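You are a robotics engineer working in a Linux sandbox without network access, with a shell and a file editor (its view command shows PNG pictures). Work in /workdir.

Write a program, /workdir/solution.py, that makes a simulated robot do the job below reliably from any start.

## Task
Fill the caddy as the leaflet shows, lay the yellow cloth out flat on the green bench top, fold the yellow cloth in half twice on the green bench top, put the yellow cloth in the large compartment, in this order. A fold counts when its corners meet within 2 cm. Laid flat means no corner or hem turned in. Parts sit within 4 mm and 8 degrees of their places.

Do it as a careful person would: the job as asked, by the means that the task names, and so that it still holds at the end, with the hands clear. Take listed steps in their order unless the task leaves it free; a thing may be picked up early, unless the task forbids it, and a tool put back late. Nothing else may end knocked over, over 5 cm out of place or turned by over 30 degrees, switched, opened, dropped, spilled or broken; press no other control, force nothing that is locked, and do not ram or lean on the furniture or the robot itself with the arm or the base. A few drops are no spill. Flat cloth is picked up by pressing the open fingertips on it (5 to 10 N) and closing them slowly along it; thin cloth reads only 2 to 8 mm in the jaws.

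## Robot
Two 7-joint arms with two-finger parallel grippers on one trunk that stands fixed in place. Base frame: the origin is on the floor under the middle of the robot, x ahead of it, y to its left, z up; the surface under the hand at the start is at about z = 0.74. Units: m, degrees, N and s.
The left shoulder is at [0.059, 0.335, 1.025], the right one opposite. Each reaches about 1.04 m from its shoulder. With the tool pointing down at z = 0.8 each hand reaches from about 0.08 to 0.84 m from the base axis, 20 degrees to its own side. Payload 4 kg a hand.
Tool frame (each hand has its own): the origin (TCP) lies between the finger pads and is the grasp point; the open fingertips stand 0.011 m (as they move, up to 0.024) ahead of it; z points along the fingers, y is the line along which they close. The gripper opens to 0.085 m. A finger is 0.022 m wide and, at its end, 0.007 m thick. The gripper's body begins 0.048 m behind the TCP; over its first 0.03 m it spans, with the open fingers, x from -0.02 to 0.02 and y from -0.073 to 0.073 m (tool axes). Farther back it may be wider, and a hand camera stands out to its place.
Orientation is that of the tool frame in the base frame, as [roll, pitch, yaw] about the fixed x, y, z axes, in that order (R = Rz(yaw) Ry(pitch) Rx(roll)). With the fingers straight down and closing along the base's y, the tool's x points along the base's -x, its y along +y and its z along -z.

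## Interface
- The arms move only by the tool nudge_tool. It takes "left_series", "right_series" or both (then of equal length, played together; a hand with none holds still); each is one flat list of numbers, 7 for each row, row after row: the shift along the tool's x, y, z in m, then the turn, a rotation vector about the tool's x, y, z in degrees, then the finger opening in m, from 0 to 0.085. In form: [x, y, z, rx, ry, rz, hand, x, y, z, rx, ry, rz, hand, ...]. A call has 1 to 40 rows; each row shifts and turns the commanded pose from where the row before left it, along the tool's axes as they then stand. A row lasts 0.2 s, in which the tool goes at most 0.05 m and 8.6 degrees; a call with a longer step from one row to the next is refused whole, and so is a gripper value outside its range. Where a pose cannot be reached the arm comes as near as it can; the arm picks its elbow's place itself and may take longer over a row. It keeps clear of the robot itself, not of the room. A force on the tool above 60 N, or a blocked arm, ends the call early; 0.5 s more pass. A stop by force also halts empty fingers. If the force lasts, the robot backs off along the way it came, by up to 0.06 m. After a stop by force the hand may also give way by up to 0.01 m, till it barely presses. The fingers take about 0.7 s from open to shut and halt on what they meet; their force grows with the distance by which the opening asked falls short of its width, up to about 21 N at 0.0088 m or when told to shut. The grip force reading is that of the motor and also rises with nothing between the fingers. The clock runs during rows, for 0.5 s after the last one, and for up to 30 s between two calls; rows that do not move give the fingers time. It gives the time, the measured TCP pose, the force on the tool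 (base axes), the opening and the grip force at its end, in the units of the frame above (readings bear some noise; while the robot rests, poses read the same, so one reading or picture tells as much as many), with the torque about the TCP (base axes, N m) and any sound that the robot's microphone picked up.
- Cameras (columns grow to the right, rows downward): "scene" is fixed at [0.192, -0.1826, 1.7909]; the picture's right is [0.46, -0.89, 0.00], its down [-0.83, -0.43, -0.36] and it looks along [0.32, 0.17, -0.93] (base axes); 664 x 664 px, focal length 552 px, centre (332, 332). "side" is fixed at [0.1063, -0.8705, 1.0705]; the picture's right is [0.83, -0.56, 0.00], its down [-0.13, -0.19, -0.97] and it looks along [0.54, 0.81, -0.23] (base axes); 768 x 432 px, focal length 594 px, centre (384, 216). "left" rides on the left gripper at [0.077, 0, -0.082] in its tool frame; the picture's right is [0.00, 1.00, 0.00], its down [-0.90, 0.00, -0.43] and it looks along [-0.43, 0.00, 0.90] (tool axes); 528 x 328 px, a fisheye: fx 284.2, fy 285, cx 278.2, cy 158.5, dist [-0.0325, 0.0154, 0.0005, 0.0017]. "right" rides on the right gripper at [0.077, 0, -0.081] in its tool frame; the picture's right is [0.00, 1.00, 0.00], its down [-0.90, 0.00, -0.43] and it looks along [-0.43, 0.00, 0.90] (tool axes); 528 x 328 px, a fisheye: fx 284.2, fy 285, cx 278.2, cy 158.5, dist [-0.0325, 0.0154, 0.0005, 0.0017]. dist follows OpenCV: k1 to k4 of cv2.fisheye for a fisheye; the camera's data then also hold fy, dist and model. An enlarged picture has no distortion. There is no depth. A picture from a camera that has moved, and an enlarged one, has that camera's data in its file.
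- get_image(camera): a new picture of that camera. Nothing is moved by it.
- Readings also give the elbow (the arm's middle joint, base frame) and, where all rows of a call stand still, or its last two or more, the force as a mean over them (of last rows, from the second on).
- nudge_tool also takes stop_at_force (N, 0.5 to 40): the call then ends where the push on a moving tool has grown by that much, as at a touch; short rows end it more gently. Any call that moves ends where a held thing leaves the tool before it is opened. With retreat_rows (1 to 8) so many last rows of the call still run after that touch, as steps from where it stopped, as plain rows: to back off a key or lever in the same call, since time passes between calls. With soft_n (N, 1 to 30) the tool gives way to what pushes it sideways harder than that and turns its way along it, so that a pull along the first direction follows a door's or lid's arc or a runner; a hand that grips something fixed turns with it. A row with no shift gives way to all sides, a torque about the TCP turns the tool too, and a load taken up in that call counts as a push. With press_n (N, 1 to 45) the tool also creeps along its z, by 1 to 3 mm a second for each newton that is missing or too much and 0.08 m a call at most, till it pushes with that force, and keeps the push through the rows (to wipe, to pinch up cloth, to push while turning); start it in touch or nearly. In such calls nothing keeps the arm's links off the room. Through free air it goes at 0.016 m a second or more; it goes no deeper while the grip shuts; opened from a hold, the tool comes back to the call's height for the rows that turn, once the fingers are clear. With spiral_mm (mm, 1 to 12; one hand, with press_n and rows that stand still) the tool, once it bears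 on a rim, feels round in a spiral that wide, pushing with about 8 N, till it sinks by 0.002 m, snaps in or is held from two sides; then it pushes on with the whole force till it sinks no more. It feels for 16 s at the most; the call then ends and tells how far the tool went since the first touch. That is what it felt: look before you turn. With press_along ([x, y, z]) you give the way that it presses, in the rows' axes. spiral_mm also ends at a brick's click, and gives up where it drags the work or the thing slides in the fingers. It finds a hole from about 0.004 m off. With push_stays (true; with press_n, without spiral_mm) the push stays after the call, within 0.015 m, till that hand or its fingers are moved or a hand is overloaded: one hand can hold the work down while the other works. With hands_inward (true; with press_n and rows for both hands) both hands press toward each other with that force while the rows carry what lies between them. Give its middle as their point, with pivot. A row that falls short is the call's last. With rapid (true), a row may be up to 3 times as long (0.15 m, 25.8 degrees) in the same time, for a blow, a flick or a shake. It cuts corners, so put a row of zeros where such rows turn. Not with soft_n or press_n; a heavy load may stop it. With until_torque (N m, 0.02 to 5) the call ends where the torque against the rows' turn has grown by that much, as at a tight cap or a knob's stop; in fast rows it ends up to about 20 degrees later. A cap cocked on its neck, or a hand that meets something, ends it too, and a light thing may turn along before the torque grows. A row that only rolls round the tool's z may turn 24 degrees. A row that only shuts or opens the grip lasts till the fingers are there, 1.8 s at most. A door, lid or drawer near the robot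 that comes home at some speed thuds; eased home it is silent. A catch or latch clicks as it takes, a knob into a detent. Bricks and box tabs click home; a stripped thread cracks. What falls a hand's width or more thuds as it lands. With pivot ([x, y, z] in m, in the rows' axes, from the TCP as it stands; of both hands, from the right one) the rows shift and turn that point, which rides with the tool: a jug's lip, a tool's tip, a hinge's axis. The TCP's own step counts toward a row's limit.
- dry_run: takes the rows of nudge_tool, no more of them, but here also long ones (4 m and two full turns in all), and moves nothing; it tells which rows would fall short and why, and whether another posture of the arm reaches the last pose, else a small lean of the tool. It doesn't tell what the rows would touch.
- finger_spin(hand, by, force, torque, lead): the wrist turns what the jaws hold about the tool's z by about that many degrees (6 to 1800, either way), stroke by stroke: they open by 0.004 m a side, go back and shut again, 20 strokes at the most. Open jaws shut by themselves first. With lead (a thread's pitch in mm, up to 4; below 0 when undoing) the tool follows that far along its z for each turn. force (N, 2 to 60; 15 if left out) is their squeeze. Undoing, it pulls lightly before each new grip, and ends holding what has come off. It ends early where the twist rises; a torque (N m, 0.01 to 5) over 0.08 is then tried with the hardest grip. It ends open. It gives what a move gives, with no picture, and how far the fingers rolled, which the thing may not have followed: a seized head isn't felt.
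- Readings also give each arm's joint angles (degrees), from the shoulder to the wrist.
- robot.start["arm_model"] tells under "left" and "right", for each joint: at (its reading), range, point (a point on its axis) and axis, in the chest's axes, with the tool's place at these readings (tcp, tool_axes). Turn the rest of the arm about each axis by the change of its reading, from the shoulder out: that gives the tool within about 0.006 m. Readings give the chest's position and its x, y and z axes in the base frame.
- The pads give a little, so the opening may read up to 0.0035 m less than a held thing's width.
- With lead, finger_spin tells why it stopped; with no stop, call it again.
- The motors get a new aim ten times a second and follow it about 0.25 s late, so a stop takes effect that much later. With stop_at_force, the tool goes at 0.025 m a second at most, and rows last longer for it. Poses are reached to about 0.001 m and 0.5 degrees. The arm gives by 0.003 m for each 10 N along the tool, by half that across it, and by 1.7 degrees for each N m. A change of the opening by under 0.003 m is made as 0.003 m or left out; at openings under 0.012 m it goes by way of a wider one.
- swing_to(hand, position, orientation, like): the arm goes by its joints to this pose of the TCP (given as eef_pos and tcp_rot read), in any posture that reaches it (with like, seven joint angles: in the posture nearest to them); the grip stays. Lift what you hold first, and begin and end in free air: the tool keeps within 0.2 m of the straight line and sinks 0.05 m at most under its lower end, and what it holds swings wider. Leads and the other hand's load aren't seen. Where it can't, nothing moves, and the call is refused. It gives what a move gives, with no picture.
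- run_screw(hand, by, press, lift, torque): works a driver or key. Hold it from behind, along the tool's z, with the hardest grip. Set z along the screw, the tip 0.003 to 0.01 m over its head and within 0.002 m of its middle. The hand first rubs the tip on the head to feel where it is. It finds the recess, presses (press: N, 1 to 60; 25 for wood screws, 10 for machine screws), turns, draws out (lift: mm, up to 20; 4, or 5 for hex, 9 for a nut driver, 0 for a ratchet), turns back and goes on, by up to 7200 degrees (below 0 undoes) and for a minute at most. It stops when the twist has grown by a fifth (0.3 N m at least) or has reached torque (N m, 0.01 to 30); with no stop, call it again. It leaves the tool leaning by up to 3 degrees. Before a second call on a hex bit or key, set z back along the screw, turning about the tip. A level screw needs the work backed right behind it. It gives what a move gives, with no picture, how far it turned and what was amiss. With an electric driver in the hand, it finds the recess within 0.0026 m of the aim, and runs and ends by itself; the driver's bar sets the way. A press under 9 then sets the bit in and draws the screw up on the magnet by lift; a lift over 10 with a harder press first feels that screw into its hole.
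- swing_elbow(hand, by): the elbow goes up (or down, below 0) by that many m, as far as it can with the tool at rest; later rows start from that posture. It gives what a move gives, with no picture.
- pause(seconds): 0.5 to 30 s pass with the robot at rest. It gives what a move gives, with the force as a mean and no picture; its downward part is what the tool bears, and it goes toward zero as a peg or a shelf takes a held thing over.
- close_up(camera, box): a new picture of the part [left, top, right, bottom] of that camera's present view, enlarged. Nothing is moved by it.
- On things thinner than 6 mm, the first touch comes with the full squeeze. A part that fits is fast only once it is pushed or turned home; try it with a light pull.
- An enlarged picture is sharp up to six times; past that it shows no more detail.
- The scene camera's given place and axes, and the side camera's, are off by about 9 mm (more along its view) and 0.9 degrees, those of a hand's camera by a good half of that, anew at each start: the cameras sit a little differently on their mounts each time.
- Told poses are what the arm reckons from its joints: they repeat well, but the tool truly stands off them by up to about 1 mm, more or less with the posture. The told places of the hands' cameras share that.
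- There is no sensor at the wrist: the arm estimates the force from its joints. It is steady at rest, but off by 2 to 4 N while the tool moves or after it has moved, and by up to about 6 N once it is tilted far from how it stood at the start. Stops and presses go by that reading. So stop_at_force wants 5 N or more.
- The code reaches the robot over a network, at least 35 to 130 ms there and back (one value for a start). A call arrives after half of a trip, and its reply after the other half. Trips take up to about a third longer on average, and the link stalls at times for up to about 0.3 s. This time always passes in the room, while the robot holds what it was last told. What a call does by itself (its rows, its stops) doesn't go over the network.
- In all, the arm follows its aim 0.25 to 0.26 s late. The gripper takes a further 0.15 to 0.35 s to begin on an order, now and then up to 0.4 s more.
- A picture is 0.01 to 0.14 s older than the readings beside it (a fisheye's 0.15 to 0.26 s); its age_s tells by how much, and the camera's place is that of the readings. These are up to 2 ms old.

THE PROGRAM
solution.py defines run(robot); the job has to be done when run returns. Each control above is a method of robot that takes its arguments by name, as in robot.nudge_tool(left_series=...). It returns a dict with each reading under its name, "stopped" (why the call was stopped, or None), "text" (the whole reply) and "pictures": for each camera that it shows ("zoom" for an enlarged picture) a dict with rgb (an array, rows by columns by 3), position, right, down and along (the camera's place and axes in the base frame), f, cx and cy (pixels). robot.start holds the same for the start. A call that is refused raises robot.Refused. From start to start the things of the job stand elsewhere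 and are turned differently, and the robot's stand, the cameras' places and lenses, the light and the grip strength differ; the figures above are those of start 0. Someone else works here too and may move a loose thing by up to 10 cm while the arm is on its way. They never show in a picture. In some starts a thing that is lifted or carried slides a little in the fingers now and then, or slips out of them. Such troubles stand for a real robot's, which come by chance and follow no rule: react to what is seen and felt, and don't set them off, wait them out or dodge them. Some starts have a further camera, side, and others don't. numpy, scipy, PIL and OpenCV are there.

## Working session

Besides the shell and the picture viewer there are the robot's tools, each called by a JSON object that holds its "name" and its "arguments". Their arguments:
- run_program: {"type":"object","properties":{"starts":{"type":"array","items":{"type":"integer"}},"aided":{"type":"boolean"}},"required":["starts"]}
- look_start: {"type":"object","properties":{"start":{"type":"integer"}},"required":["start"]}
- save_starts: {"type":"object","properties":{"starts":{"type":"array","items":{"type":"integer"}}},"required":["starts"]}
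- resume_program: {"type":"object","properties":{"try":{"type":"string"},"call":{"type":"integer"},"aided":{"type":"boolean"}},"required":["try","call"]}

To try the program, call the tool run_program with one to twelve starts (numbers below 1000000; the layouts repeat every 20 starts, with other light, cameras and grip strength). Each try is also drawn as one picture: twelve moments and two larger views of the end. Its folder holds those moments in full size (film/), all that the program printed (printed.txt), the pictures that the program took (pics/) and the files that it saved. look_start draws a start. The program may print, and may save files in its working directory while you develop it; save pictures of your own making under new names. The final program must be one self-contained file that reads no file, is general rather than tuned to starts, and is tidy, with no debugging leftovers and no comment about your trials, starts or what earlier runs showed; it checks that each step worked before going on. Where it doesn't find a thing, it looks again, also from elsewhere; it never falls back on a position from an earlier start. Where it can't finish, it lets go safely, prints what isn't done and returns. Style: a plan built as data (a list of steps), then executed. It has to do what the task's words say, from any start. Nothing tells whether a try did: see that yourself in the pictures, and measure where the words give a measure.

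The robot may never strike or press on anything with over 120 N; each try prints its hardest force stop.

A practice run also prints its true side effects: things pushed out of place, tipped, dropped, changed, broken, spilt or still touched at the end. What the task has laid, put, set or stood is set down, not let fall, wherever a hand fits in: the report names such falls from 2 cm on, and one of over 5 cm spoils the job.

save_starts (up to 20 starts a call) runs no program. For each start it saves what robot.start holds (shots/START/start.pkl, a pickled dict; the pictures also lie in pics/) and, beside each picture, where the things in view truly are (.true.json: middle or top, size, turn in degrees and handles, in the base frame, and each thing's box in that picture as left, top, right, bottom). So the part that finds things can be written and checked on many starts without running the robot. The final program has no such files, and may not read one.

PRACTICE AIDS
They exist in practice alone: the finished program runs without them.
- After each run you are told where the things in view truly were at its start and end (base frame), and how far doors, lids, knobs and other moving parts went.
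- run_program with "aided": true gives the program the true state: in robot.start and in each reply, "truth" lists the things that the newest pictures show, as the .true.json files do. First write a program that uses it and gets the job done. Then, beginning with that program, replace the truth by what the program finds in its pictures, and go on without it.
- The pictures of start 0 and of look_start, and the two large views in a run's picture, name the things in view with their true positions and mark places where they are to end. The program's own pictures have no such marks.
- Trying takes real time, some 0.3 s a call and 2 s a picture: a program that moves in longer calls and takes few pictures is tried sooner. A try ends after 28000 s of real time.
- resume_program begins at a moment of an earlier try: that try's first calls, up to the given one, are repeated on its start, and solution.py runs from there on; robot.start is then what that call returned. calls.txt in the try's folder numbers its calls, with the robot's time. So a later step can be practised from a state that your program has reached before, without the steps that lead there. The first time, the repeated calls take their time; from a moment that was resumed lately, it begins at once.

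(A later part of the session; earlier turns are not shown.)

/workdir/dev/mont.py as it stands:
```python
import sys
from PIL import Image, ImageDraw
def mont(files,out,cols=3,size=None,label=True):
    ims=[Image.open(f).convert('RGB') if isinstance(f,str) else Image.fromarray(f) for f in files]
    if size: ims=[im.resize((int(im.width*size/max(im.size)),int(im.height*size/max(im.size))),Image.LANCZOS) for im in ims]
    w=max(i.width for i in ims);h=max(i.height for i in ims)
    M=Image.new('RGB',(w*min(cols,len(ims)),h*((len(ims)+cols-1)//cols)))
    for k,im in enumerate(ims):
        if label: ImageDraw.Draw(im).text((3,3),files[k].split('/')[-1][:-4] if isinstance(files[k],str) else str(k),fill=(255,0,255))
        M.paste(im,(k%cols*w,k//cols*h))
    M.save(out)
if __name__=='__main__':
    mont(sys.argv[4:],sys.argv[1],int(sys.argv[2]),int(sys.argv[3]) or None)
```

```bash
cd /workdir; cat dev/src/75_holds.py dev/src/90_plan.py dev/src/70_sheet.py
```

```text
# ---------------------------------------------------------------- holding and laying cloth

NIP_DEPTH = 0.034


def nod(angle):
    return turn_matrix(np.radians([0.0, angle, 0.0]))


@dataclass(frozen=True)
class Nip:
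    """Where cloth is pinched up: the fingers meet at `point`, closing along `inward`, toward the cloth's body.

    With `still` at 1 the inner finger rests and the outer one goes the whole `span`; at 0 both go alike.
    In the air `inward` is turned by `slant` from the way that the cloth hangs.
    """
    point: np.ndarray
    inward: np.ndarray
    slant: float = 0.0
    span: float = 0.044
    still: float = 1.0
    wad: tuple = (0.0009, 0.025)    # the openings that tell of a good hold
    floor: float = 0.0              # height of what the cloth lies on
    roll: float = 0.0               # how far the fingers lean to point inward
    press: float = 8.0              # the push on the fingertips

    @staticmethod
    def at_corner(corner, slant=0.0):
        return Nip(corner.tip + NIP_DEPTH * corner.inward, corner.inward, slant)

    @staticmethod
    def at_hem(edge, inward):
        return Nip(edge + 0.056 * inward, inward)

    @staticmethod
    def at_crease(point, inward):
        return Nip(point, inward, span=0.042, still=0.0, wad=(0.0009, 0.009), press=11)


@dataclass(frozen=True)
class Hold:
    """A hand at a Nip; `facing` (1 or -1) picks the side that its camera is on, `pitch` leans it that way."""
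    arm: Arm
    nip: Nip
    facing: int
    pitch: float

    def pose(self, point, height, turn, opening):
        axes = turn @ spin(90 * self.facing) @ nod(self.pitch) @ FINGERS_DOWN
        height += 0.008 * abs(toward(self.pitch)[1])
        return Pose.from_axes(at_height(point, BENCH + height) - fingertip(opening) * axes[:, 2], axes)

    def on_bench(self, height, opening=0.0):
        nip = self.nip
        point = nip.point - nip.inward * nip.still * opening / 2
        height += nip.floor + abs(toward(nip.roll)[1]) * (opening / 2 + 0.007)
        return self.pose(point, height, spin(bearing(nip.inward)) @ nod(-nip.roll), opening)

    def in_lane(self, lane, offset, stage, face, opening=0.0):
        back, aside, height, sag, roll = stage
        turn = spin(lane.yaw) @ nod(sag) @ spin(face * self.nip.slant) @ nod(-roll) @ spin(90 - 90 * face)
        return self.pose(lane.place([back, aside + face * offset]), height, turn, opening)


@dataclass(frozen=True)
class Lay:
    """How held cloth is laid in a lane, a Spot at the hands' last place that points along the trailing cloth.

    A stage of the `course` is: distance back along the lane, distance aside, height, slope of the cloth,
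    lean of the fingers on it.
    """
    hang: float             # length of what trails from the fingers
    width: float
    course: tuple
    face: int = 1           # -1 lays it other face up, so that the creases of the pinch curl up and can be wiped out
    hoist: bool = False     # whether it has to hang clear before it is carried off
    lift: float = 0.033     # how far the fingers rise as they are drawn off it

    @property
    def parting(self):
        *_, low, _, roll = self.course[-1]
        return (-0.0008 * roll, 0, low + self.lift, 0, roll), (-0.0008 * roll - 0.005, 0, 0.11, 0, roll / 2)

    def ground(self):
        """Points round where the cloth will rest, and round all that it and the hands sweep."""
        def rim(front, back, half):
            return np.vstack([block(np.linspace(front, back, 7), (-half, half), [0.0]),
                              block((front, back), np.linspace(-half, half, 7), [0.0])])[:, :2]
        back, aside, *_, roll = np.array(self.course).T
        return rim(-0.04, self.hang, self.width / 2), rim(-0.04 - 0.002 * roll[-1], back[0], self.width / 2 + aside.max())


@dataclass(frozen=True)
class Move:
    """Cloth taken up by one or two Holds `gap` apart, the first on the left as seen along it, and laid in a lane."""
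    holds: tuple
    gap: float
    lay: Lay
    lane: Spot
    spares: tuple = ()      # Moves with the same Holds, in other lanes

    def poses(self, stage, opening=0.0):
        return {hold.arm: hold.in_lane(self.lane, side * self.gap / 2, stage, self.lay.face, opening)
                for hold, side in zip(self.holds, (1, -1))}

    def over_nips(self, height, opening=0.0):
        return {hold.arm: hold.on_bench(height, opening) for hold in self.holds}

    def approach(self):
        """Poses between the pinch and the head of the lane."""
        lay, nips = self.lay, [hold.nip for hold in self.holds]
        first, last = np.mean([nip.point for nip in nips], 0), self.lane.place(lay.course[0][:2])
        yaw = bearing(-across(nips[0].point - nips[1].point) if len(nips) > 1 else nips[0].inward)
        share = min(0.5, 0.03 / length(last - first)) if lay.hoist else 0.5
        midway = Spot(first + share * (last - first), yaw + share * wrap(self.lane.yaw + 90 - 90 * lay.face - yaw))
        height = lay.course[0][2] * (1.0 if lay.hoist else 0.86)
        return [replace(self, lane=midway, lay=replace(lay, face=1)).poses((0, 0, height, 70, 75))]

    def resembles(self, other):
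        return (self.lay.course == other.lay.course and length(self.lane.xy - other.lane.xy) < 0.08
                and abs(wrap(self.lane.yaw - other.lane.yaw)) < 13
                and [(hold.arm, hold.facing) for hold in self.holds] == [(hold.arm, hold.facing) for hold in other.holds])

    def keys(self):
        return [self.over_nips(0.05), *self.approach(), *map(self.poses, self.lay.course + self.lay.parting)]


class Tow(Move):
    """A Move in which the cloth is never lifted clear, so that its layers stay as they lie."""

    def approach(self):
        first, last = self.holds[0].nip.point, self.lane.place(self.lay.course[0][:2])
        share = min(0.45, 0.1 / length(last - first))
        return [replace(self, lane=Spot(first + part * (last - first), bearing(first - last)))
                .poses((0, *self.lay.course[0][1:])) for part in (share, 1 - share)]


class Slide(Move):
    """A Move in which the open fingertips press on folded cloth and slide it, all of a piece, into its lane."""

    def over_nips(self, height, opening=0.0, share=0.0):
        hold, yaw = self.holds[0], bearing(self.holds[0].nip.inward)
        nip = replace(hold.nip, point=hold.nip.point + share * (self.lane.xy - hold.nip.point),
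                      inward=toward(yaw + share * wrap(self.lane.yaw - yaw)))
        return {hold.arm: replace(hold, nip=nip).on_bench(height, nip.span)}

    def keys(self):
        return [self.over_nips(height, share=share) for share, height in ((0, 0), (0.5, 0), (1, 0), (1, 0.06))]


class Flip(Move):
    """A Move that scoops cloth up where it juts over the bench's end, with a finger under it, and turns it over."""

    def scoop(self, beyond, height, opening):
        """Poses with the lower fingertip at a height, this far beyond the place where it bites."""
        back, aside, _, sag, roll = self.lay.course[0]
        ahead, rise = np.abs(toward(roll)) * opening / 2
        return self.poses((back + beyond - ahead, aside, height + rise, sag, roll), opening)

    def over_nips(self, height, opening=0.0):
        return self.scoop(0.04, height - 0.03, self.holds[0].nip.span)

    def approach(self):
        return [self.over_nips(0.0), self.scoop(0.0, -0.03, self.holds[0].nip.span)]


class Bend(Move):
    """A Move in which one finger holds cloth down at the bench's end while the other bends down what juts over."""

    def bowed(self, share, back=0.0):
        """Poses with a share of the Lay's roll about the inner fingertip, drawn this far back along the fingers."""
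        hold, nip, roll = self.holds[0], self.holds[0].nip, share * self.lay.course[-1][-1]
        out, rise = spin(-roll)[:2, :2] @ (nip.span / 2, back)
        turn = spin(bearing(nip.inward)) @ nod(-roll)
        return {hold.arm: hold.pose(nip.point - out * nip.inward, 0.004 + rise, turn, nip.span)}

    def keys(self):
        return [self.bowed(0), self.bowed(1), self.bowed(1, 0.06), self.bowed(0.5, 0.12)]


def arms_gap(postures):
    """The least distance between two arms' forearms and hands, given {arm: joints}."""
    bodies = []
    for arm, joints in postures.items():
        tip, axes, points, _ = arm.forward(joints)
        wrist = tip - arm.links[2] * axes[:, 2]
        centres = np.vstack([tip + HAND_BALLS[:, :3] @ axes.T, np.linspace(wrist, points[3], 6)])
        bodies.append((centres, np.concatenate([HAND_BALLS[:, 3], np.full(6, 0.08)])))
    (ones, radii), (others, more) = bodies
    return float(np.min(length(ones[:, None] - others) - radii[:, None] - more))


class Planner:
    """Finds hands and lanes for cloth."""

    PITCHES = (0, 10, -10, 20, -20)

    def __init__(self, place):
        self.place, self.bench = place, place.bench
        self.barred = []                # the Moves that the arms turned out not to manage

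    def room(self, points):
        return self.bench.room(points, but=self.bench.cloth)

    def holds(self, arm, nip):
        """The Holds that an arm can take at a Nip, with their postures, the plainest first."""
        fingers = nip.point + np.outer([-nip.span * (1 + nip.still) / 2, nip.span * (1 - nip.still) / 2], nip.inward)
        room = self.bench.compartment_room(fingers) if nip.floor else self.room(fingers)
        if min(room.min() - 0.02, self.bench.inset(fingers).min() - 0.005) < 0:
            return []
        holds = (Hold(arm, nip, facing, pitch) for pitch in self.PITCHES for facing in (1, -1))
        return [(hold, joints) for hold in holds if (joints := arm.posture(hold.on_bench(0.0))) is not None
                and arm.posture(hold.on_bench(0.06, nip.span)) is not None]

    def crews(self, nips, clearance=0.015):
        """Ways to share Nips out among the hands: each a list of (Hold, posture), the plainest first."""
        crews = []
        for arms in itertools.permutations(self.place.arms, len(nips)):
            if arms[0].sign * (nips[0].point - nips[-1].point)[1] < 0:
                continue
            for crew in itertools.product(*(self.holds(arm, nip) for arm, nip in zip(arms, nips))):
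                gap = arms_gap({hold.arm: joints for hold, joints in crew}) if len(crew) > 1 else 1.0
                if gap > clearance:
                    twist = sum(abs(np.degrees(joints[6])) for _, joints in crew)
                    crews.append((sum(abs(hold.pitch) for hold, _ in crew) + twist / 40 - 200 * min(gap, 0.05), crew))
        return [crew for _, crew in sorted(crews, key=lambda pair: pair[0])]

    def lanes(self, holds, gap, lay, home):
        """Lanes with room for a Lay, within the arms' reach and near `home`, the best first: (cost, Lay, lane)."""
        grid = block(np.arange(0.2, 0.86, 0.02), np.arange(-0.4, 0.66, 0.03), [0.0])[:, :2]
        if len(holds) > 1:
            yaws = [(turn + 90 - 90 * holds[0].arm.sign * lay.face, abs(turn) / 400) for turn in range(-36, 37, 12)]
        else:
            yaws = [(bearing(lay.face * holds[0].nip.inward) + turn, abs(turn) / 3000) for turn in range(-180, 180, 15)]
        rest, sweep = lay.ground()
        lanes = []
        for yaw, cost in yaws:
            turned = Move(holds, gap, lay, Spot(np.zeros(2), yaw))
            resting, swept = (grid[:, None] + turned.lane.place(points) for points in (rest, sweep))
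            room = np.minimum(self.room(swept).min(1), self.bench.inset(resting).min(1))
            if len(holds) == 1:
                room = np.minimum(room, self.bench.inset(grid + turned.lane.place(lay.course[0][:2])) - 0.09)
            spare = np.min([arm.spare_reach(at_height(grid, 0.0) + pose.pos - arm.links[2] * pose.axes[:, 2])
                            for stage in lay.course + lay.parting for arm, pose in turned.poses(stage).items()], 0)
            cost += length(resting.mean(1) - home) + 4 * np.maximum(0.04 - room, 0) + 4 * np.maximum(0.04 - spare, 0)
            lanes += [(cost[k], lay, Spot(grid[k], yaw)) for k in np.flatnonzero((room > 0.005) & (spare > 0.01))]
        lanes.sort(key=lambda lane: lane[0])
        return lanes[:8] + lanes[8:200:12]

    def feasible(self, move, postures):
        """Whether the arms get through a Move, given {arm: joints} over its Nips."""
        if any(map(move.resembles, self.barred)):
            return False
        state = {arm: (pose, postures[arm]) for arm, pose in move.over_nips(0.0).items()}
        for poses in move.keys():
            for arm, goal in poses.items():
                state[arm] = arm.wind(state[arm][1], state[arm][0], goal, short=True)
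                if state[arm][0] is None or arm.posture(goal, 5) is None:
                    return False
            if len(state) > 1 and arms_gap({arm: joints for arm, (_, joints) in state.items()}) < 0.0:
                return False
        return True

    def move(self, nips, gap, lanes, kind=Move):
        """The best Move for these Nips into one of the `lanes(holds)`, or None."""
        options = []
        for rank, crew in enumerate(self.crews(nips)[:6 if len(nips) > 1 else 14]):
            holds = tuple(hold for hold, _ in crew)
            postures = {hold.arm: hold.arm.arrival(hold.on_bench(0.06), CRUISE, joints) for hold, joints in crew}
            options += [(cost + 0.03 * rank, kind(holds, gap, lay, lane), postures) for cost, lay, lane in lanes(holds)]
        options.sort(key=lambda option: option[0])
        for _, move, postures in options:
            if self.feasible(move, postures):
                return replace(move, spares=tuple(other for _, other, same in options if same is postures))
        return None

    def at_end(self, kind, nip, lay, lane):
        """The left hand's plainest Move of a kind at the bench's end, or None."""
        arm = self.place.rig.left
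        for pitch, facing in itertools.product(self.PITCHES, (1, -1)):
            move = kind((Hold(arm, nip, facing, pitch),), 0.0, lay, lane)
            start = move.over_nips(0.07)[arm]
            joints = arm.posture(move.over_nips(0.0)[arm])
            if joints is not None and self.feasible(move, {arm: arm.arrival(start, CRUISE, joints)}):
                return move
        return None

    def confirm(self, move):
        """The Move, or one of its spares, that the arms get through from where they now stand over its Nips."""
        postures = {hold.arm: hold.arm.joints for hold in move.holds}
        for option in (move, *move.spares):
            if self.feasible(option, postures):
                if len(postures) == 1 or self.place.rig.gets_through(option.keys()):
                    if option is not move: log('  other lane',option.lane.xy,round(option.lane.yaw))
                    return option
                self.barred.append(option)
        self.barred.append(move)
        raise Mishap("the arms stand awkwardly")

    def move_home(self, nips, gap, lay, home):
        return self.move(nips, gap, lambda holds: self.lanes(holds, gap, lay, home))
# ---------------------------------------------------------------- the plan

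class Job:
    """The robot at its bench, with the helpers that the steps of the plan call on."""

    def __init__(self, robot):
        self.place = Workplace(robot)

    @cached_property
    def filler(self):
        return Filler(self.place)

    @cached_property
    def folder(self):
        return Folder(self.place)


@dataclass(frozen=True)
class Step:
    name: str
    act: Callable
    goes: int = 1           # how often it is tried in a row


LAY_FLAT = Step("lay the cloth out flat", lambda job: job.folder.spread())
PLAN = [
    Step("look over the bench", lambda job: job.place.get_ready(), goes=2),
    *(Step(f"put the {part.name} in its place", lambda job, part=part: job.filler.fit(part)) for part in PARTS),
    LAY_FLAT,
    Step("fold the cloth in half", lambda job: job.folder.fold_once(), goes=6),
    Step("fold the cloth in half again", lambda job: job.folder.fold_again(), goes=4),
    Step("smooth the cloth's corners down", lambda job: job.folder.smooth_corners(), goes=3),
    Step("slide the cloth toward the caddy", lambda job: job.folder.slide_to_caddy(), goes=4),
    Step("put the cloth in the large compartment", lambda job: job.folder.stow(), goes=6),
    Step("see that it lies within the walls", lambda job: job.folder.tuck_in(), goes=4),
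    Step("take the hands clear", lambda job: job.place.retire()),
]
FRESH_STARTS = 3


def carry_out(job, step):
    """Tries a step so many times; cloth that cannot be brought on from how it lies is laid out anew."""
    for _ in range(step.goes):
        try:
            return step.act(job)
        except Mishap as mishap:
            print(f"{step.name}: {mishap}")
            log('MISHAP',step.name,mishap)
            job.place.retire()
    raise (Spoilt if PLAN.index(step) > PLAN.index(LAY_FLAT) else Trouble)("it went amiss time and again")


def run(robot):
    robot=Spy(robot)
    job, index, fresh_starts = Job(robot), 0, 0
    try:
        while index < len(PLAN):
            try:
                log('STEP',PLAN[index].name,robot.n)
                carry_out(job, PLAN[index])
                index += 1
            except Spoilt as reason:
                print(f"{PLAN[index].name}: {reason}")
                log('SPOILT',reason)
                fresh_starts += 1
                if fresh_starts > FRESH_STARTS:
                    raise Trouble("the cloth came out wrong time and again") from reason
                index = PLAN.index(LAY_FLAT)
        log('DONE')
    except (Trouble, robot.Refused) as trouble:
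        log('TROUBLE',trouble)
        print(f"Stopped: {trouble}. Not done: " + "; ".join(step.name for step in PLAN[index:]))
        job.place.retire()
    except Exception:
        import traceback; log(traceback.format_exc())
    finally: save_shots()
# ---------------------------------------------------------------- the cloth as it is seen

CLOTH_SIDE = 0.293
STEP = 0.001


@dataclass(frozen=True)
class Corner:
    """A bend of the outline; `trust` is the chance that it is one of the cloth's own corners."""
    index: int
    tip: np.ndarray
    inward: np.ndarray
    angle: float
    trust: float


@dataclass(frozen=True)
class Lack:
    """A point that the cloth should reach and does not, by `depth`; `inward` leads from it to the cloth.

    It is `ruffled` where shadows tell that what is turned in lies on top.
    """
    point: np.ndarray
    inward: np.ndarray
    depth: float
    ruffled: bool


class Sheet:
    """The cloth's outline, as points one STEP apart that run anticlockwise."""

    def __init__(self, chart, line):
        self.chart = chart
        line = ndimage.gaussian_filter1d(line, 1.2, axis=0, mode="wrap")
        line = line if np.sum(cross2(line, np.roll(line, -1, 0))) > 0 else line[::-1]
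        run = np.concatenate([[0.0], np.cumsum(length(np.diff(line, axis=0)))])
        self.line = np.stack([np.interp(np.arange(0, run[-1], STEP), run, values) for values in line.T], -1)
        self.patch = Patch(chart, chart.filled(self.line))
        self.cover = area(self.line) / CLOTH_SIDE ** 2
        self.spot, self.size = bounding(self.line)
        self.unseen = self.line[chart.read(chart.gaps(~chart.seen), self.line) < 0.003]
        self.corners = self.find_corners()

    def stretch(self, index, first, last):
        """The points from `first` to `last` metres along the outline, counted from an index."""
        steps = np.linspace(first, last, int(abs(last - first) / STEP) + 1) / STEP
        return self.line[(index + np.int32(np.round(steps))) % len(self.line)]

    def angles(self, reach):
        """The inner angle at each point, taken this far to both sides."""
        ahead, behind = (np.roll(self.line, way * int(reach / STEP), 0) - self.line for way in (-1, 1))
        return np.degrees(np.arctan2(cross2(ahead, behind), np.sum(ahead * behind, -1))) % 360

    def find_corners(self):
        angles = {reach: self.angles(reach / 1000) for reach in (4, 8, 9, 28, 45)}
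        sharp = angles[9] + angles[28]
        peaks = np.flatnonzero((sharp == ndimage.minimum_filter1d(sharp, 41, mode="wrap")) & (angles[28] < 145))
        corners = []
        for index in peaks:
            sides = [self.stretch(index, way * 0.004, way * 0.03) for way in (1, -1)]
            inward = unit(sum(unit(side[-1] - side[0]) for side in sides))
            tip = self.line[index] - 0.0015 * inward
            misshapen = (0.04 * max(angles[45][index] - 95, 0) + 0.04 * max(angles[4][index] - 95, 0)
                         + 0.145 * max(88 - angles[8][index], 0))
            trust = 1 / (1 + np.exp(misshapen + self.roundness(index, tip)))
            corners.append(Corner(index, tip, inward, angles[28][index], float(trust)))
        return corners

    @cached_property
    def shading(self):
        """The cloth's brightness and how steeply that changes, unmixed with what lies around it."""
        inner = np.float32(self.patch.gaps + 1.0 < -0.002)
        fine, coarse = (cv2.GaussianBlur(self.chart.light * inner, (0, 0), blur)
                        / (cv2.GaussianBlur(inner, (0, 0), blur) + 1e-3) for blur in (1.0, 2.0))
        return fine, np.hypot(*np.gradient(coarse))

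    def near(self, point, radius, inset):
        """Points round a point that lie this far within the outline."""
        disc = block(*[np.arange(-radius, radius, 0.002)] * 2, [0.0])[:, :2]
        return point + disc[(length(disc) < radius) & (self.patch.gap(point + disc) < -inset)]

    def roundness(self, index, tip):
        """The log odds that a corner is made by a fold, which darkens and shines toward its edge, and not by two hems."""
        (light, slope), chart = self.shading, self.chart
        shade, sheen = [], []
        for way in (1, -1):
            edge = self.stretch(index, way * 0.004, way * 0.026)
            inward = way * across(unit(edge[-1] - edge[0]))
            shade.append(abs(np.mean(chart.read(light, edge + 0.0025 * inward) - chart.read(light, edge + 0.007 * inward))))
            sheen.append(np.mean(chart.read(chart.blue, edge + 0.002 * inward) - chart.read(chart.blue, edge + 0.006 * inward)))
        near = self.near(tip, 0.036, 0.0025)
        wavy = np.sqrt(np.mean(chart.read(slope, near) ** 2)) if len(near) else 1.0
        return 7.0 + np.log([max(shade) + 0.01, max(*sheen, 0.0) + 0.02, wavy + 0.002]) @ (0.7, 1.36, 0.86)

    def straight(self, corner, way):
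        """How far the outline runs on from a corner before it bends off."""
        points = self.stretch(corner.index, 0.0, way * 1.1 * CLOTH_SIDE)
        onward = np.sum(unit(points[35:-20] - points[0]) * unit(points[55:] - points[35:-20]), -1)
        return STEP * (45 + np.argmax(np.append(onward < 0.9, True)))

    def hem_point(self, corner, way, run):
        """A point of the hem this far from a corner, and the way into the cloth there."""
        edge = self.stretch(corner.index, way * (run - 0.015), way * (run + 0.005))
        return edge[-6], way * across(unit(edge[-1] - edge[0]))

    def fitted(self, size):
        """The Spot of the rectangle of this size that holds the outline and follows most of it."""
        def misses(x):
            gaps = spot_of(x).gap(self.line[::3], size)
            return np.where(gaps > 0, 2 * gaps, gaps)
        start = [*self.spot.xy, np.radians(self.spot.yaw)]
        return spot_of(least_squares(misses, start, loss="soft_l1", f_scale=0.002, x_scale=0.01).x)

    def lacks(self, size):
        """Where the outline falls short of a rectangle's of this size, the worst place first."""
        tips = self.fitted(size).place(np.multiply(size, [(-0.5, -0.5), (0.5, -0.5), (0.5, 0.5), (-0.5, 0.5)]))
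        sides = list(zip(tips, np.roll(tips, -1, 0)))
        points = np.vstack([np.linspace(start, end, 20, endpoint=False) for start, end in sides])
        inwards = [toward(bearing(end - start) + (90 if k else 45)) for start, end in sides for k in range(20)]
        depths, nearest = cKDTree(self.line).query(points)
        depths *= self.patch.gap(points) > 0
        lacks = []
        for k in np.argsort(-depths - 0.003 * (np.arange(80) % 20 == 0)):
            if all(length(points[k] - lack.point) > 0.1 for lack in lacks):
                inward = unit(self.line[nearest[k]] - points[k] + 0.008 * inwards[k])
                near = self.near(self.line[nearest[k]], 0.04, 0.002)
                ruffled = len(near) > 0 and np.percentile(self.chart.read(self.shading[1], near), 97) > 0.016
                lacks.append(Lack(points[k], inward, float(depths[k]), ruffled))
        return lacks
```

```bash
cd /workdir/dev; cat pics.py | head -30; python pics.py 151_start154 3 520 14,19,21,22,24,25 2>&1 | tail -3; ls ../runs/151_start154/pics | head -40
```

```text
"""pics.py run cols w idx,idx : montage of a run's shots"""
import sys,pickle,glob
from mont import mont
S=pickle.load(open(glob.glob('/workdir/runs/'+sys.argv[1]+'*')[0]+'/shots.pkl','rb'))
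mont([S[int(i)]['pic']['rgb'] for i in sys.argv[4].split(',')],'/workdir/my/a.png',int(sys.argv[2]),int(sys.argv[3]))
308_zoom.json
308_zoom.png
310_left.json
310_left.png
311_zoom.json
311_zoom.png
315_right.json
315_right.png
316_left.json
316_left.png
331_left.json
331_left.png
332_zoom.json
332_zoom.png
335_left.json
335_left.png
341_left.json
341_left.png
342_zoom.json
342_zoom.png
344_left.json
344_left.png
353_scene.json
353_scene.png
359_scene.json
359_scene.png
365_left.json
365_left.png
366_zoom.json
366_zoom.png
367_scene.json
367_scene.png
369_left.json
369_left.png
373_scene.json
373_scene.png
376_right.json
376_right.png
379_left.json
379_left.png
```

View /workdir/my/a.png

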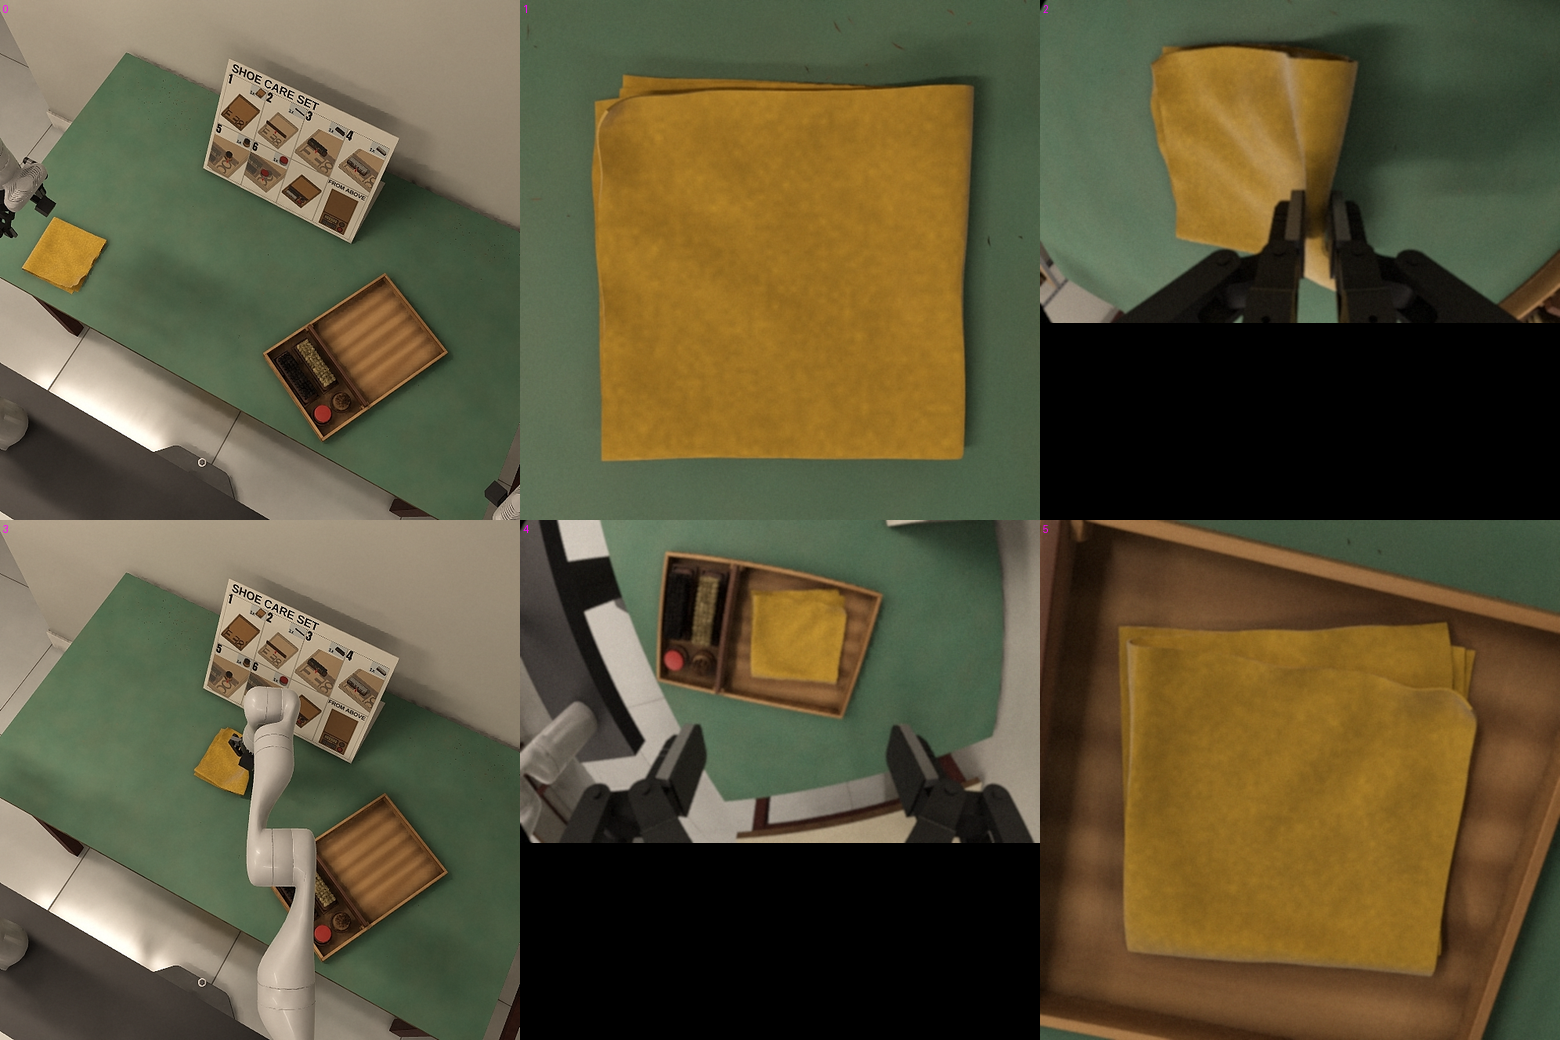

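```bash
cd /workdir; cat dev/shear.py; cd dev; python shear.py '1[2-5]*' 2>&1 | cut -c1-200 | tail -50; tail -32 ../runs/151_start154/calls.txt | cut -c1-120
```

```text
import pickle,sys,glob,re,numpy as np
from lib import *
for d in sorted(sum((glob.glob('/workdir/runs/'+a) for a in sys.argv[1:]),[])):
    try: S,M=pickle.load(open(d+'/sheets.pkl','rb'))
    except Exception: continue
    L=open(d+'/log.txt').read()
    for i in range(len(S)-1):
        a,b=S[i]['truth'],S[i+1]['truth']
        if not a or not b: continue
        c,e=np.array(a['own_corners']),np.array(b['own_corners'])
        if np.ptp(c[:,:2],axis=0).max()>0.06 or np.ptp(e[:,:2],axis=0).max()>0.07 or e[:,2].min()<0.7455 or c[:,2].min()>0.745: continue
        ms=[m for m in M if S[i]['n']<=m[0]<S[i+1]['n']]
        if not ms: continue
        m=ms[-1]; order=np.argsort(c[:,2]+e[:,2]); out=[]
        for s,k in ((S[i],c),(S[i+1],e)):
            sp,size=bounding(s['line']); v=k[:,:2].mean(0)-sp.xy
            yaw=min((sp.yaw+t for t in (45,135,225,315)),key=lambda y:abs(wrap(y-bearing(v))))
            q=np.int32(np.round(1000*Spot(k[order[0],:2],yaw).local(k[order]))); out.append((q,yaw,size,np.int32(1000*(k[order,2]-k[:,2].min()))))
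        print(d[14:],'lane rel %4.0f bend %4.0f'%(wrap(out[1][1]-m[3]),wrap(m[3]-out[0][1])),'along',out[0][0][1:,0],out[1][0][1:,0],'across',out[0][0][1:,1],out[1][0][1:,1],'z',out[0][3][1:],out[1][3][1:],(out[1][2]*1000).round(),'order',order)
120_start113 lane rel    8 bend  -12 along [-3 -4 -7] [ -2  -6 -11] across [ -8  -9 -12] [ -5  -8 -12] z [1 3 9] [3 4 8] [161. 156.] order [0 3 2 1]
120_start114 lane rel  -17 bend   63 along [-4 -2 -4] [ 8 12 -7] across [11 14 28] [-14  -6  27] z [ 0  1 13] [2 2 3] [166. 157.] order [2 0 1 3]
120_start117 lane rel  -10 bend   21 along [-2 -2 -6] [-19  -5 -28] across [-2  3 18] [ 7  6 29] z [ 1  2 16] [ 3  3 17] [166. 150.] order [0 2 1 3]
120_start118 lane rel   -5 bend   36 along [-3 -2 -6] [ -3 -11 -13] across [ 8 10 12] [ 5 13 16] z [0 5 6] [0 6 8] [163. 153.] order [0 1 2 3]
120_start123 lane rel   10 bend  -10 along [ 1 -1 -1] [ 1 -7 -7] across [-16 -11   3] [-13  -9  -6] z [3 6 6] [5 6 7] [159. 157.] order [3 2 1 0]
123_start46 lane rel   12 bend   -1 along [4 5 7] [1 1 0] across [ 3  2 10] [0 0 6] z [2 7 6] [ 2  8 11] [160. 159.] order [3 2 1 0]
125_start124 lane rel  -12 bend   69 along [-18   3   1] [-3 -2 -8] across [ 20  -4 -15] [-6  1 -9] z [ 4  5 17] [ 0  6 16] [158. 154.] order [2 3 1 0]
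125_start125 lane rel   -6 bend  -56 along [ 4 -1 -4] [ -9  -6 -17] across [-13 -14  -8] [-17 -10 -10] z [ 8  6 10] [ 5 10  8] [169. 153.] order [2 0 3 1]
125_start127 lane rel  -17 bend   98 along [ 3  4 -4] [  0  -1 -11] across [ -7  -7 -15] [ 0  1 -6] z [ 1  8 21] [ 3  9 21] [157. 155.] order [1 0 3 2]
125_start133 lane rel    7 bend   -7 along [-7 -5 -8] [ -6  -6 -13] across [10 -5  3] [ 9 -7 -1] z [ 1  2 11] [0 1 8] [158. 155.] order [3 0 2 1]
135_start137 lane rel  -17 bend    9 along [-1  2 -3] [-1  4 -3] across [1 6 1] [2 6 2] z [2 2 4] [1 2 4] [158. 157.] order [1 2 3 0]
135_start140 lane rel   -3 bend    3 along [-1  4 -5] [-1  1 -9] across [21 18 10] [17 16 11] z [ 8  9 11] [ 8 10 11] [162. 157.] order [2 1 0 3]
135_start146 lane rel    4 bend   79 along [ 2  5 -3] [ -1  -6 -16] across [ 8  8 -5] [ 5 11  2] z [ 1  1 14] [ 1  4 17] [164. 151.] order [2 1 0 3]
135_start147 lane rel  -10 bend   95 along [18  6  7] [ -5   0 -14] across [ -2  12 -10] [15 16 11] z [ 6  9 14] [13 16 15] [164. 163.] order [0 2 1 3]
141_start46 lane rel   -3 bend    6 along [ 0  4 -4] [ -1  -2 -12] across [ 1  4 -4] [2 6 4] z [ 3 11 15] [ 5 11 17] [157. 153.] order [2 3 0 1]
145_start149 lane rel   13 bend    4 along [  2 -10  -6] [  1   0 -11] across [ -3 -14   0] [-4 -8 -4] z [ 1  1 22] [ 1  1 18] [162. 157.] order [1 2 3 0]
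145_start150 lane rel   -1 bend   72 along [ -3 -20 -15] [ -3 -20 -26] across [  3 -19   6] [  0 -18   0] z [ 0  0 20] [ 1  3 30] [158. 154.] order [0 3 2 1]
145_start151 lane rel  -13 bend   17 along [-2 17 15] [14 15  8] across [-25 -24 -23] [-23 -22 -20] z [ 0  0 12] [ 5  7 13] [159. 159.] order [1 3 0 2]
145_start152 lane rel   22 bend   16 along [-24   1   2] [-7  1  1] across [-29   0 -10] [-15  -2  -9] z [ 8 16 27] [ 0  9 17] [164. 163.] order [1 3 2 0]
145_start154 lane rel   -3 bend    3 along [-16  -6 -40] [-16  -4 -44] across [-5  5 14] [-4  0 13] z [ 4 14 33] [ 4 11 29] [154. 150.] order [0 2 1 3]
149_start154 lane rel    1 bend    2 along [-2 -3 -4] [ -7  -3 -13] across [7 3 2] [19  5 14] z [ 2  2 15] [ 2  4 18] [172. 160.] order [1 3 0 2]
150_start165 lane rel   12 bend   -0 along [0 1 3] [0 1 0] across [-2 -9 -3] [-2 -5  2] z [ 1  1 12] [ 1  2 11] [162. 158.] order [1 0 3 2]
150_start169 lane rel    9 bend    3 along [ 2 -3 -3] [ -7  -4 -14] across [-1  4  8] [-24   2 -17] z [3 2 9] [3 6 9] [170. 151.] order [2 0 1 3]
150_start170 lane rel   -8 bend  -10 along [ 1 -2  4] [2 0 0] across [-19 -14  -4] [-23 -19  -8] z [0 1 7] [0 1 7] [162. 158.] order [1 3 2 0]
151_start154 lane rel  -47 bend   29 along [ 0 -4 -9] [ -2  -3 -16] across [16  5 13] [ 18   5 -12] z [ 0  2 26] [ 1  3 24] [169. 164.] order [1 3 0 2]
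319 740.8 s get_image
320 746.5 s nudge_tool
321 746.5 s get_image
322 748.2 s nudge_tool
323 756.8 s nudge_tool
324 757.7 s nudge_tool
325 757.8 s get_image
326 762.0 s nudge_tool
327 766.8 s nudge_tool
328 766.9 s get_image
329 770.4 s nudge_tool
330 775.0 s nudge_tool
331 775.1 s get_image
332 775.3 s close_up
333 780.1 s nudge_tool
334 785.9 s nudge_tool
335 786.0 s get_image
336 787.0 s nudge_tool
337 791.3 s nudge_tool
338 793.5 s nudge_tool
339 794.9 s nudge_tool
340 794.9 s get_image
341 795.0 s get_image
342 798.6 s nudge_tool
343 803.7 s nudge_tool
344 805.7 s nudge_tool
345 806.6 s nudge_tool
346 808.2 s nudge_tool
347 808.3 s get_image
348 813.9 s nudge_tool
349 813.9 s get_image
350 814.2 s close_up
```

```bash
cd /workdir; sed -n 268,332p dev/src/80_cloth.py; cat dev/e51.py; cat dev/build.sh; cat dev/dbg.py 2>/dev/null | head -90
```

```text
                 for worth, left, right, gap in self.pairs(sheet)]
        options = [(worth * weight * self.dice.uniform(0.75, 1.0), face, *rest) for worth, *rest in pairs
                   for face, weight in ((-1, 1.0), (1, 0.3 if sheet.cover > 0.8 else 0.65)) if worth > 0.04]
        for worth, face, left, right, gap in sorted(options, key=lambda option: -option[0])[:10]:
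            span = min(length(left.point - right.point), CORNER_GAP)
            move = self.planner.move_home((left, right), span, replace(SPREAD, face=face), self.home)
            if move is not None:
                log('pair',round(worth,2),'hem' if gap==0 else '')
                self.perform(move, gap)
                return True
            log('  no move for',round(worth,2),face)
        return False

    def toss(self, sheet):
        """Lifts the cloth by one of its likeliest corners and trails it over the bench."""
        corners = sorted(sheet.corners, key=lambda corner: corner.angle - 100 * corner.trust + self.dice.uniform(0, 30)
                         + 40 * self.missed(Nip.at_corner(corner)))
        for corner, face in itertools.product(corners if len(self.misses) < 4 else [], (-1, 1)):
            nip = Nip.at_corner(corner)
            if self.missed(nip):
                nip = replace(nip, point=nip.point + 0.008 * nip.inward, span=0.06, roll=5)
            move = self.planner.move_home((nip,), 0.0, replace(TRAIL, face=face), self.home)
            if move is not None:
                log('toss',round(corner.angle),round(corner.trust,2))
                return self.perform(move)
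        self.fetch(sheet)

    def fetch(self, sheet):
        """Lifts the cloth wherever a hand can, on the bench or in the large compartment, and trails it over the bench."""
        points = sheet.chart.points[::10, ::10].reshape(-1, 2)
        inside = self.bench.compartment_room(points)
        ease = np.minimum(np.maximum(inside, self.planner.room(points)) - 0.04, -sheet.patch.gap(points))
        for k in np.argsort(-ease * self.dice.uniform(0.5, 1.0, len(ease)))[:min(12, np.sum(ease > 0.005))]:
            floor = CADDY_FLOOR - BENCH if inside[k] > 0 else 0.0
            nip = Nip(points[k], toward(self.dice.uniform(0, 360)), span=0.06, still=0.0, floor=floor)
            move = self.planner.move_home((nip,), 0.0, FETCH, self.home)
            if move is not None:
                log('fetch')
                return self.perform(move)
        raise Trouble("no hand can take the cloth up")

    def wipe(self, lacks):
        """Strokes the cloth out toward one or two Lacks, which flattens ridges and what is turned up there."""
        for choice in [*itertools.combinations(lacks, 2), *itertools.combinations(lacks, 1)]:
            nips = [Nip(lack.point + min(0.058 + lack.depth, 0.082) * lack.inward, lack.inward, span=0.084, roll=-2, press=7)
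                    for lack in choice]
            for crew in self.planner.crews(nips, 0.05)[:1]:
                holds = [hold for hold, _ in crew]
                log('wipe',[(h.arm.side,h.pitch,h.nip.point.round(3).tolist()) for h in holds])
                MOVES.append((len(SHOTS),[(h.nip.point,h.nip.inward) for h in holds],holds[0].nip.point,0))
                self.wiped += choice
                self.come_over({hold.arm: hold.on_bench(0.06) for hold in holds}, 0.0)
                self.stroke(holds, np.linspace(0.0, 0.084, 11))
                self.shake_off({hold.arm: hold.on_bench(0.06, 0.084) for hold in holds})
                return True
        return False

    def worth_wiping(self, lack):
        """Whether what lacks lies on top, and has given way to every stroke so far."""
        before = [other.depth for other in self.wiped if length(other.point - lack.point) < 0.05]
        return lack.ruffled and 0.0095 < lack.depth < min([0.055, *before]) - 0.004

    def spread(self):
        covers, self.layers, self.wiped = [], 0, []
        for _ in range(self.GOES):
def report(robot,tag,lane=None):
    robot.get_image(camera='scene'); t=truth('cloth'); c=np.array(t['own_corners']); lane=lane or Spot(c[1,:2],bearing(-FF[0].closed)); q=np.int32(np.round(1000*np.c_[lane.local(c),c[:,2]-BENCH]))
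    log(tag,q.tolist(),'xy',int(max(length((p-r)[:2]) for p in q for r in q)),'3d',int(max(length(p-r) for p in q for r in q)),'top',round(1000*(t['top_z']-BENCH)),'shot',len(SHOTS),'call',robot.n)
FF=[]
@exp
def run(robot):
    place=prep(robot,'154'); F=Folder(place); F.where=Spot(np.array([0.53,0.1]),90.0); FF.append(F)
    w=F.wipe
    def wipe(l): report(robot,'before wipe'); return w(l)
    F.wipe=wipe
    F.fold_once(); F.fold_again(); report(robot,'folded')
    F.slide_to_caddy(); report(robot,'slid'); log('closed',F.closed,F.hand,F.where)
    p=F.pinch
    def pinch(m):
        p(m); robot.get_image(camera=m.holds[0].arm.side); report(robot,'pinched')
    F.pinch=pinch
    for _ in range(3):
        try: F.stow(); break
        except Mishap as m: log(m)
    F.closed=-toward(F.last.lane.yaw); report(robot,'stowed'); log('rel',wrap(F.see(CADDY_FLOOR).spot.yaw-F.last.lane.yaw,90),F.last.lane.local(F.sheet.spot.xy),'hand',F.hand)
    F.tuck_in()
#!/bin/bash
# usage: build.sh [experiment.py]  -> /workdir/solution.py
cd /workdir/dev
first=1; : > lib.py
for f in src/*.py; do [ $first = 1 ] || printf '\n\n' >> lib.py; first=0; cat $f >> lib.py; done
if [ -n "$1" ]; then cat lib.py dbg.py $@ > ../solution.py; else cp lib.py ../solution.py; fi
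python3 -c "import ast;ast.parse(open('/workdir/solution.py').read())"


# ---- development helpers
import pickle, time
np.set_printoptions(precision=4, suppress=True, linewidth=220)
SHOTS = []
LOG = open('log.txt', 'w')
def log(*a):
    print('[%.0f]' % LAST.get('clock', 0), *a, file=LOG, flush=True)
LAST = {}
CAP = 1400
class Spy:
    def __init__(s, robot):
        s.robot = robot; s.start = robot.start; s.Refused = robot.Refused; s.n = 0; s.verbose = False
        LAST.update(robot.start)
    def __getattr__(s, name):
        def f(**kw):
            r = getattr(s.robot, name)(**kw); s.n += 1
            LAST.update(r)
            if LAST['clock']>CAP: raise RuntimeError('time cap')
            if name in ('get_image', 'close_up'):
                SHOTS.append(dict(n=s.n, cam=kw['camera'], pic=list(r['pictures'].values())[0], truth=r.get('truth'),
                                  read={k: v for k, v in LAST.items() if k not in ('pictures', 'text', 'truth', 'arm_model')}))
            if r.get('stopped') or any('sound' in k or 'heard' in k for k in r):
                if s.verbose or 'changed by as much' not in str(r.get('stopped')):
                    log('  !', s.n, name, str(r.get('stopped'))[:150], {k: v for k, v in r.items() if 'sound' in k or 'heard' in k})
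            return r
        return f
def truth(name):
    for t in LAST.get('truth') or []:
        if name in t['name']: return t
def show(arm, tag=''):
    log(tag, arm.side, 'pos', arm.pose.pos, 'h %.1f' % arm.pose.heading, 'err', ((arm.pose.pos - arm.aim.pos) * 1000).round(1), 'F', arm.force, 'w', arm.width, 'q', np.degrees(arm.joints).round())
def save_shots():
    pickle.dump(SHOTS, open('shots.pkl', 'wb'))
NAMES={'divider':'divider','cream brush':'cream shoe brush','black brush':'black shoe brush','dauber':'round dauber','red tin':'red wax tin'}
def tr(p): return truth(NAMES[p.name])
def off(p,s):
    t=tr(p)
    return t and ((s.local(t['centre'])*1000).round(1).tolist(),0 if p.round else round(float(wrap(s.yaw-t['yaw'],180)),1))
def offc(s):
    t=truth('wooden caddy')
    return t and ((s.local(t['centre'])*1000).round(1).tolist(),round(float(wrap(s.yaw-t['yaw'])),2))
def inhand(g):
    t=tr(g.part)
    return t and (((np.array(t['centre'])-g.arm.pose.pos)@g.arm.pose.axes-g.solid(np.array([0,0,g.part.size[2]/2])))*1000).round(1).tolist()+[t.get('tilt')]
def cloth(robot,tag,cam='scene'):
    if cam: robot.get_image(camera=cam)
    t=truth('cloth')
    if t is None: log(tag,'not seen'); return None
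    c=np.array(t['own_corners']); d=[int(round(1000*length(c[i]-c[j]))) for i,j in ((0,1),(1,2),(2,3),(3,0),(0,2),(1,3))]
    log(tag,t['own_corners'],'open',t['lies_open'],'top',t['top_z'],'d',d)
    return c
def overhead(rig,arm,c,d=0.36,box=MIDDLE_BOX):
    for h in (20,60,100,0,140):
      for pitch in (0,10,20):
        p=viewing_pose(at_height(c,0.74),d,arm.sign*h,pitch)
        if arm.posture(p) is not None:
            rig.travel(arm,p,0.86,still=3,opening=0.085); rig.robot.close_up(camera=arm.side,box=list(box)); return
def variant():
    try:
        n=int(open('/workdir/dev/counter').read())
        try: open('/workdir/dev/counter','w').write(str(n+1))
        except Exception as e: log('no write',e)
        return n
    except Exception as e: log('no read',e); return 0
MOVES=[]; SHEETS=[]; CHANGES=[]
def note(f,s):
    t=truth('cloth'); c=np.array(t['own_corners']) if t else np.zeros((4,3))
    log('SEE',len(SHEETS),'cover %.2f size %s lacks %s'%(s.cover,(s.size*1000).round(),[int(1000*l.depth) for l in s.lacks((CLOTH_SIDE,CLOTH_SIDE))[:4]]),'UNSEEN'*(len(s.unseen)>0),'| open',t and t['lies_open'],'top',t and t['top_z'],'d',*[int(round(1000*length(c[i]-c[j]))) for i,j in ((0,1),(1,2),(2,3),(3,0),(0,2),(1,3))])
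    SHEETS.append(dict(n=len(SHOTS),call=f.rig.robot.n,line=s.line,corner=s.chart.corner,cell=s.chart.cell,tint=np.float16(s.chart.tint),seen=s.chart.seen,truth=t,corners=[(k.tip,k.inward,k.trust) for k in s.corners]))
def save_shots():
    pickle.dump(SHOTS, open('shots.pkl', 'wb')); pickle.dump((SHEETS,MOVES),open('sheets.pkl','wb')); pickle.dump(CHANGES,open('changes.pkl','wb'))
def prep(robot,key):
    """Workplace for a resumed run, cached under key"""
    import os
    f='/workdir/dev/cache/place_%s.pkl'%key; place=Workplace(robot)
    if os.path.exists(f):
        eyes,state=pickle.load(open(f,'rb'))
        for arm,eye in place.eyes.items(): eye.mount,eye.green=eyes[arm.side]
        def patch(d):
            p=Patch.__new__(Patch); p.chart=Chart.__new__(Chart); p.chart.__dict__.update(d[0]); p.gaps=d[1]; return p
        b=place.bench=Bench.__new__(Bench); b.size,b.reach=state['size'],state['reach']; b.top=Spot(*state['top']); b.caddy=Spot(*state['caddy'])
        b.leaflet,b.cloth=patch(state['leaflet']),patch(state['cloth']); b.spots={}; b.seated=list(PARTS)
        for arm in place.arms: arm.room=b.hand_room
    else:
        place.get_ready(); b=place.bench; b.spots={}
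        pickle.dump(({a.side:(e.mount,e.green) for a,e in place.eyes.items()},dict(size=b.size,reach=b.reach,top=(b.top.xy,b.top.yaw),caddy=(b.caddy.xy,b.caddy.yaw),leaflet=(b.leaflet.chart.__dict__,b.leaflet.gaps),cloth=(b.cloth.chart.__dict__,b.cloth.gaps))),open(f,'wb'))
    return place
def zs(robot,tag,cam='scene'):
```

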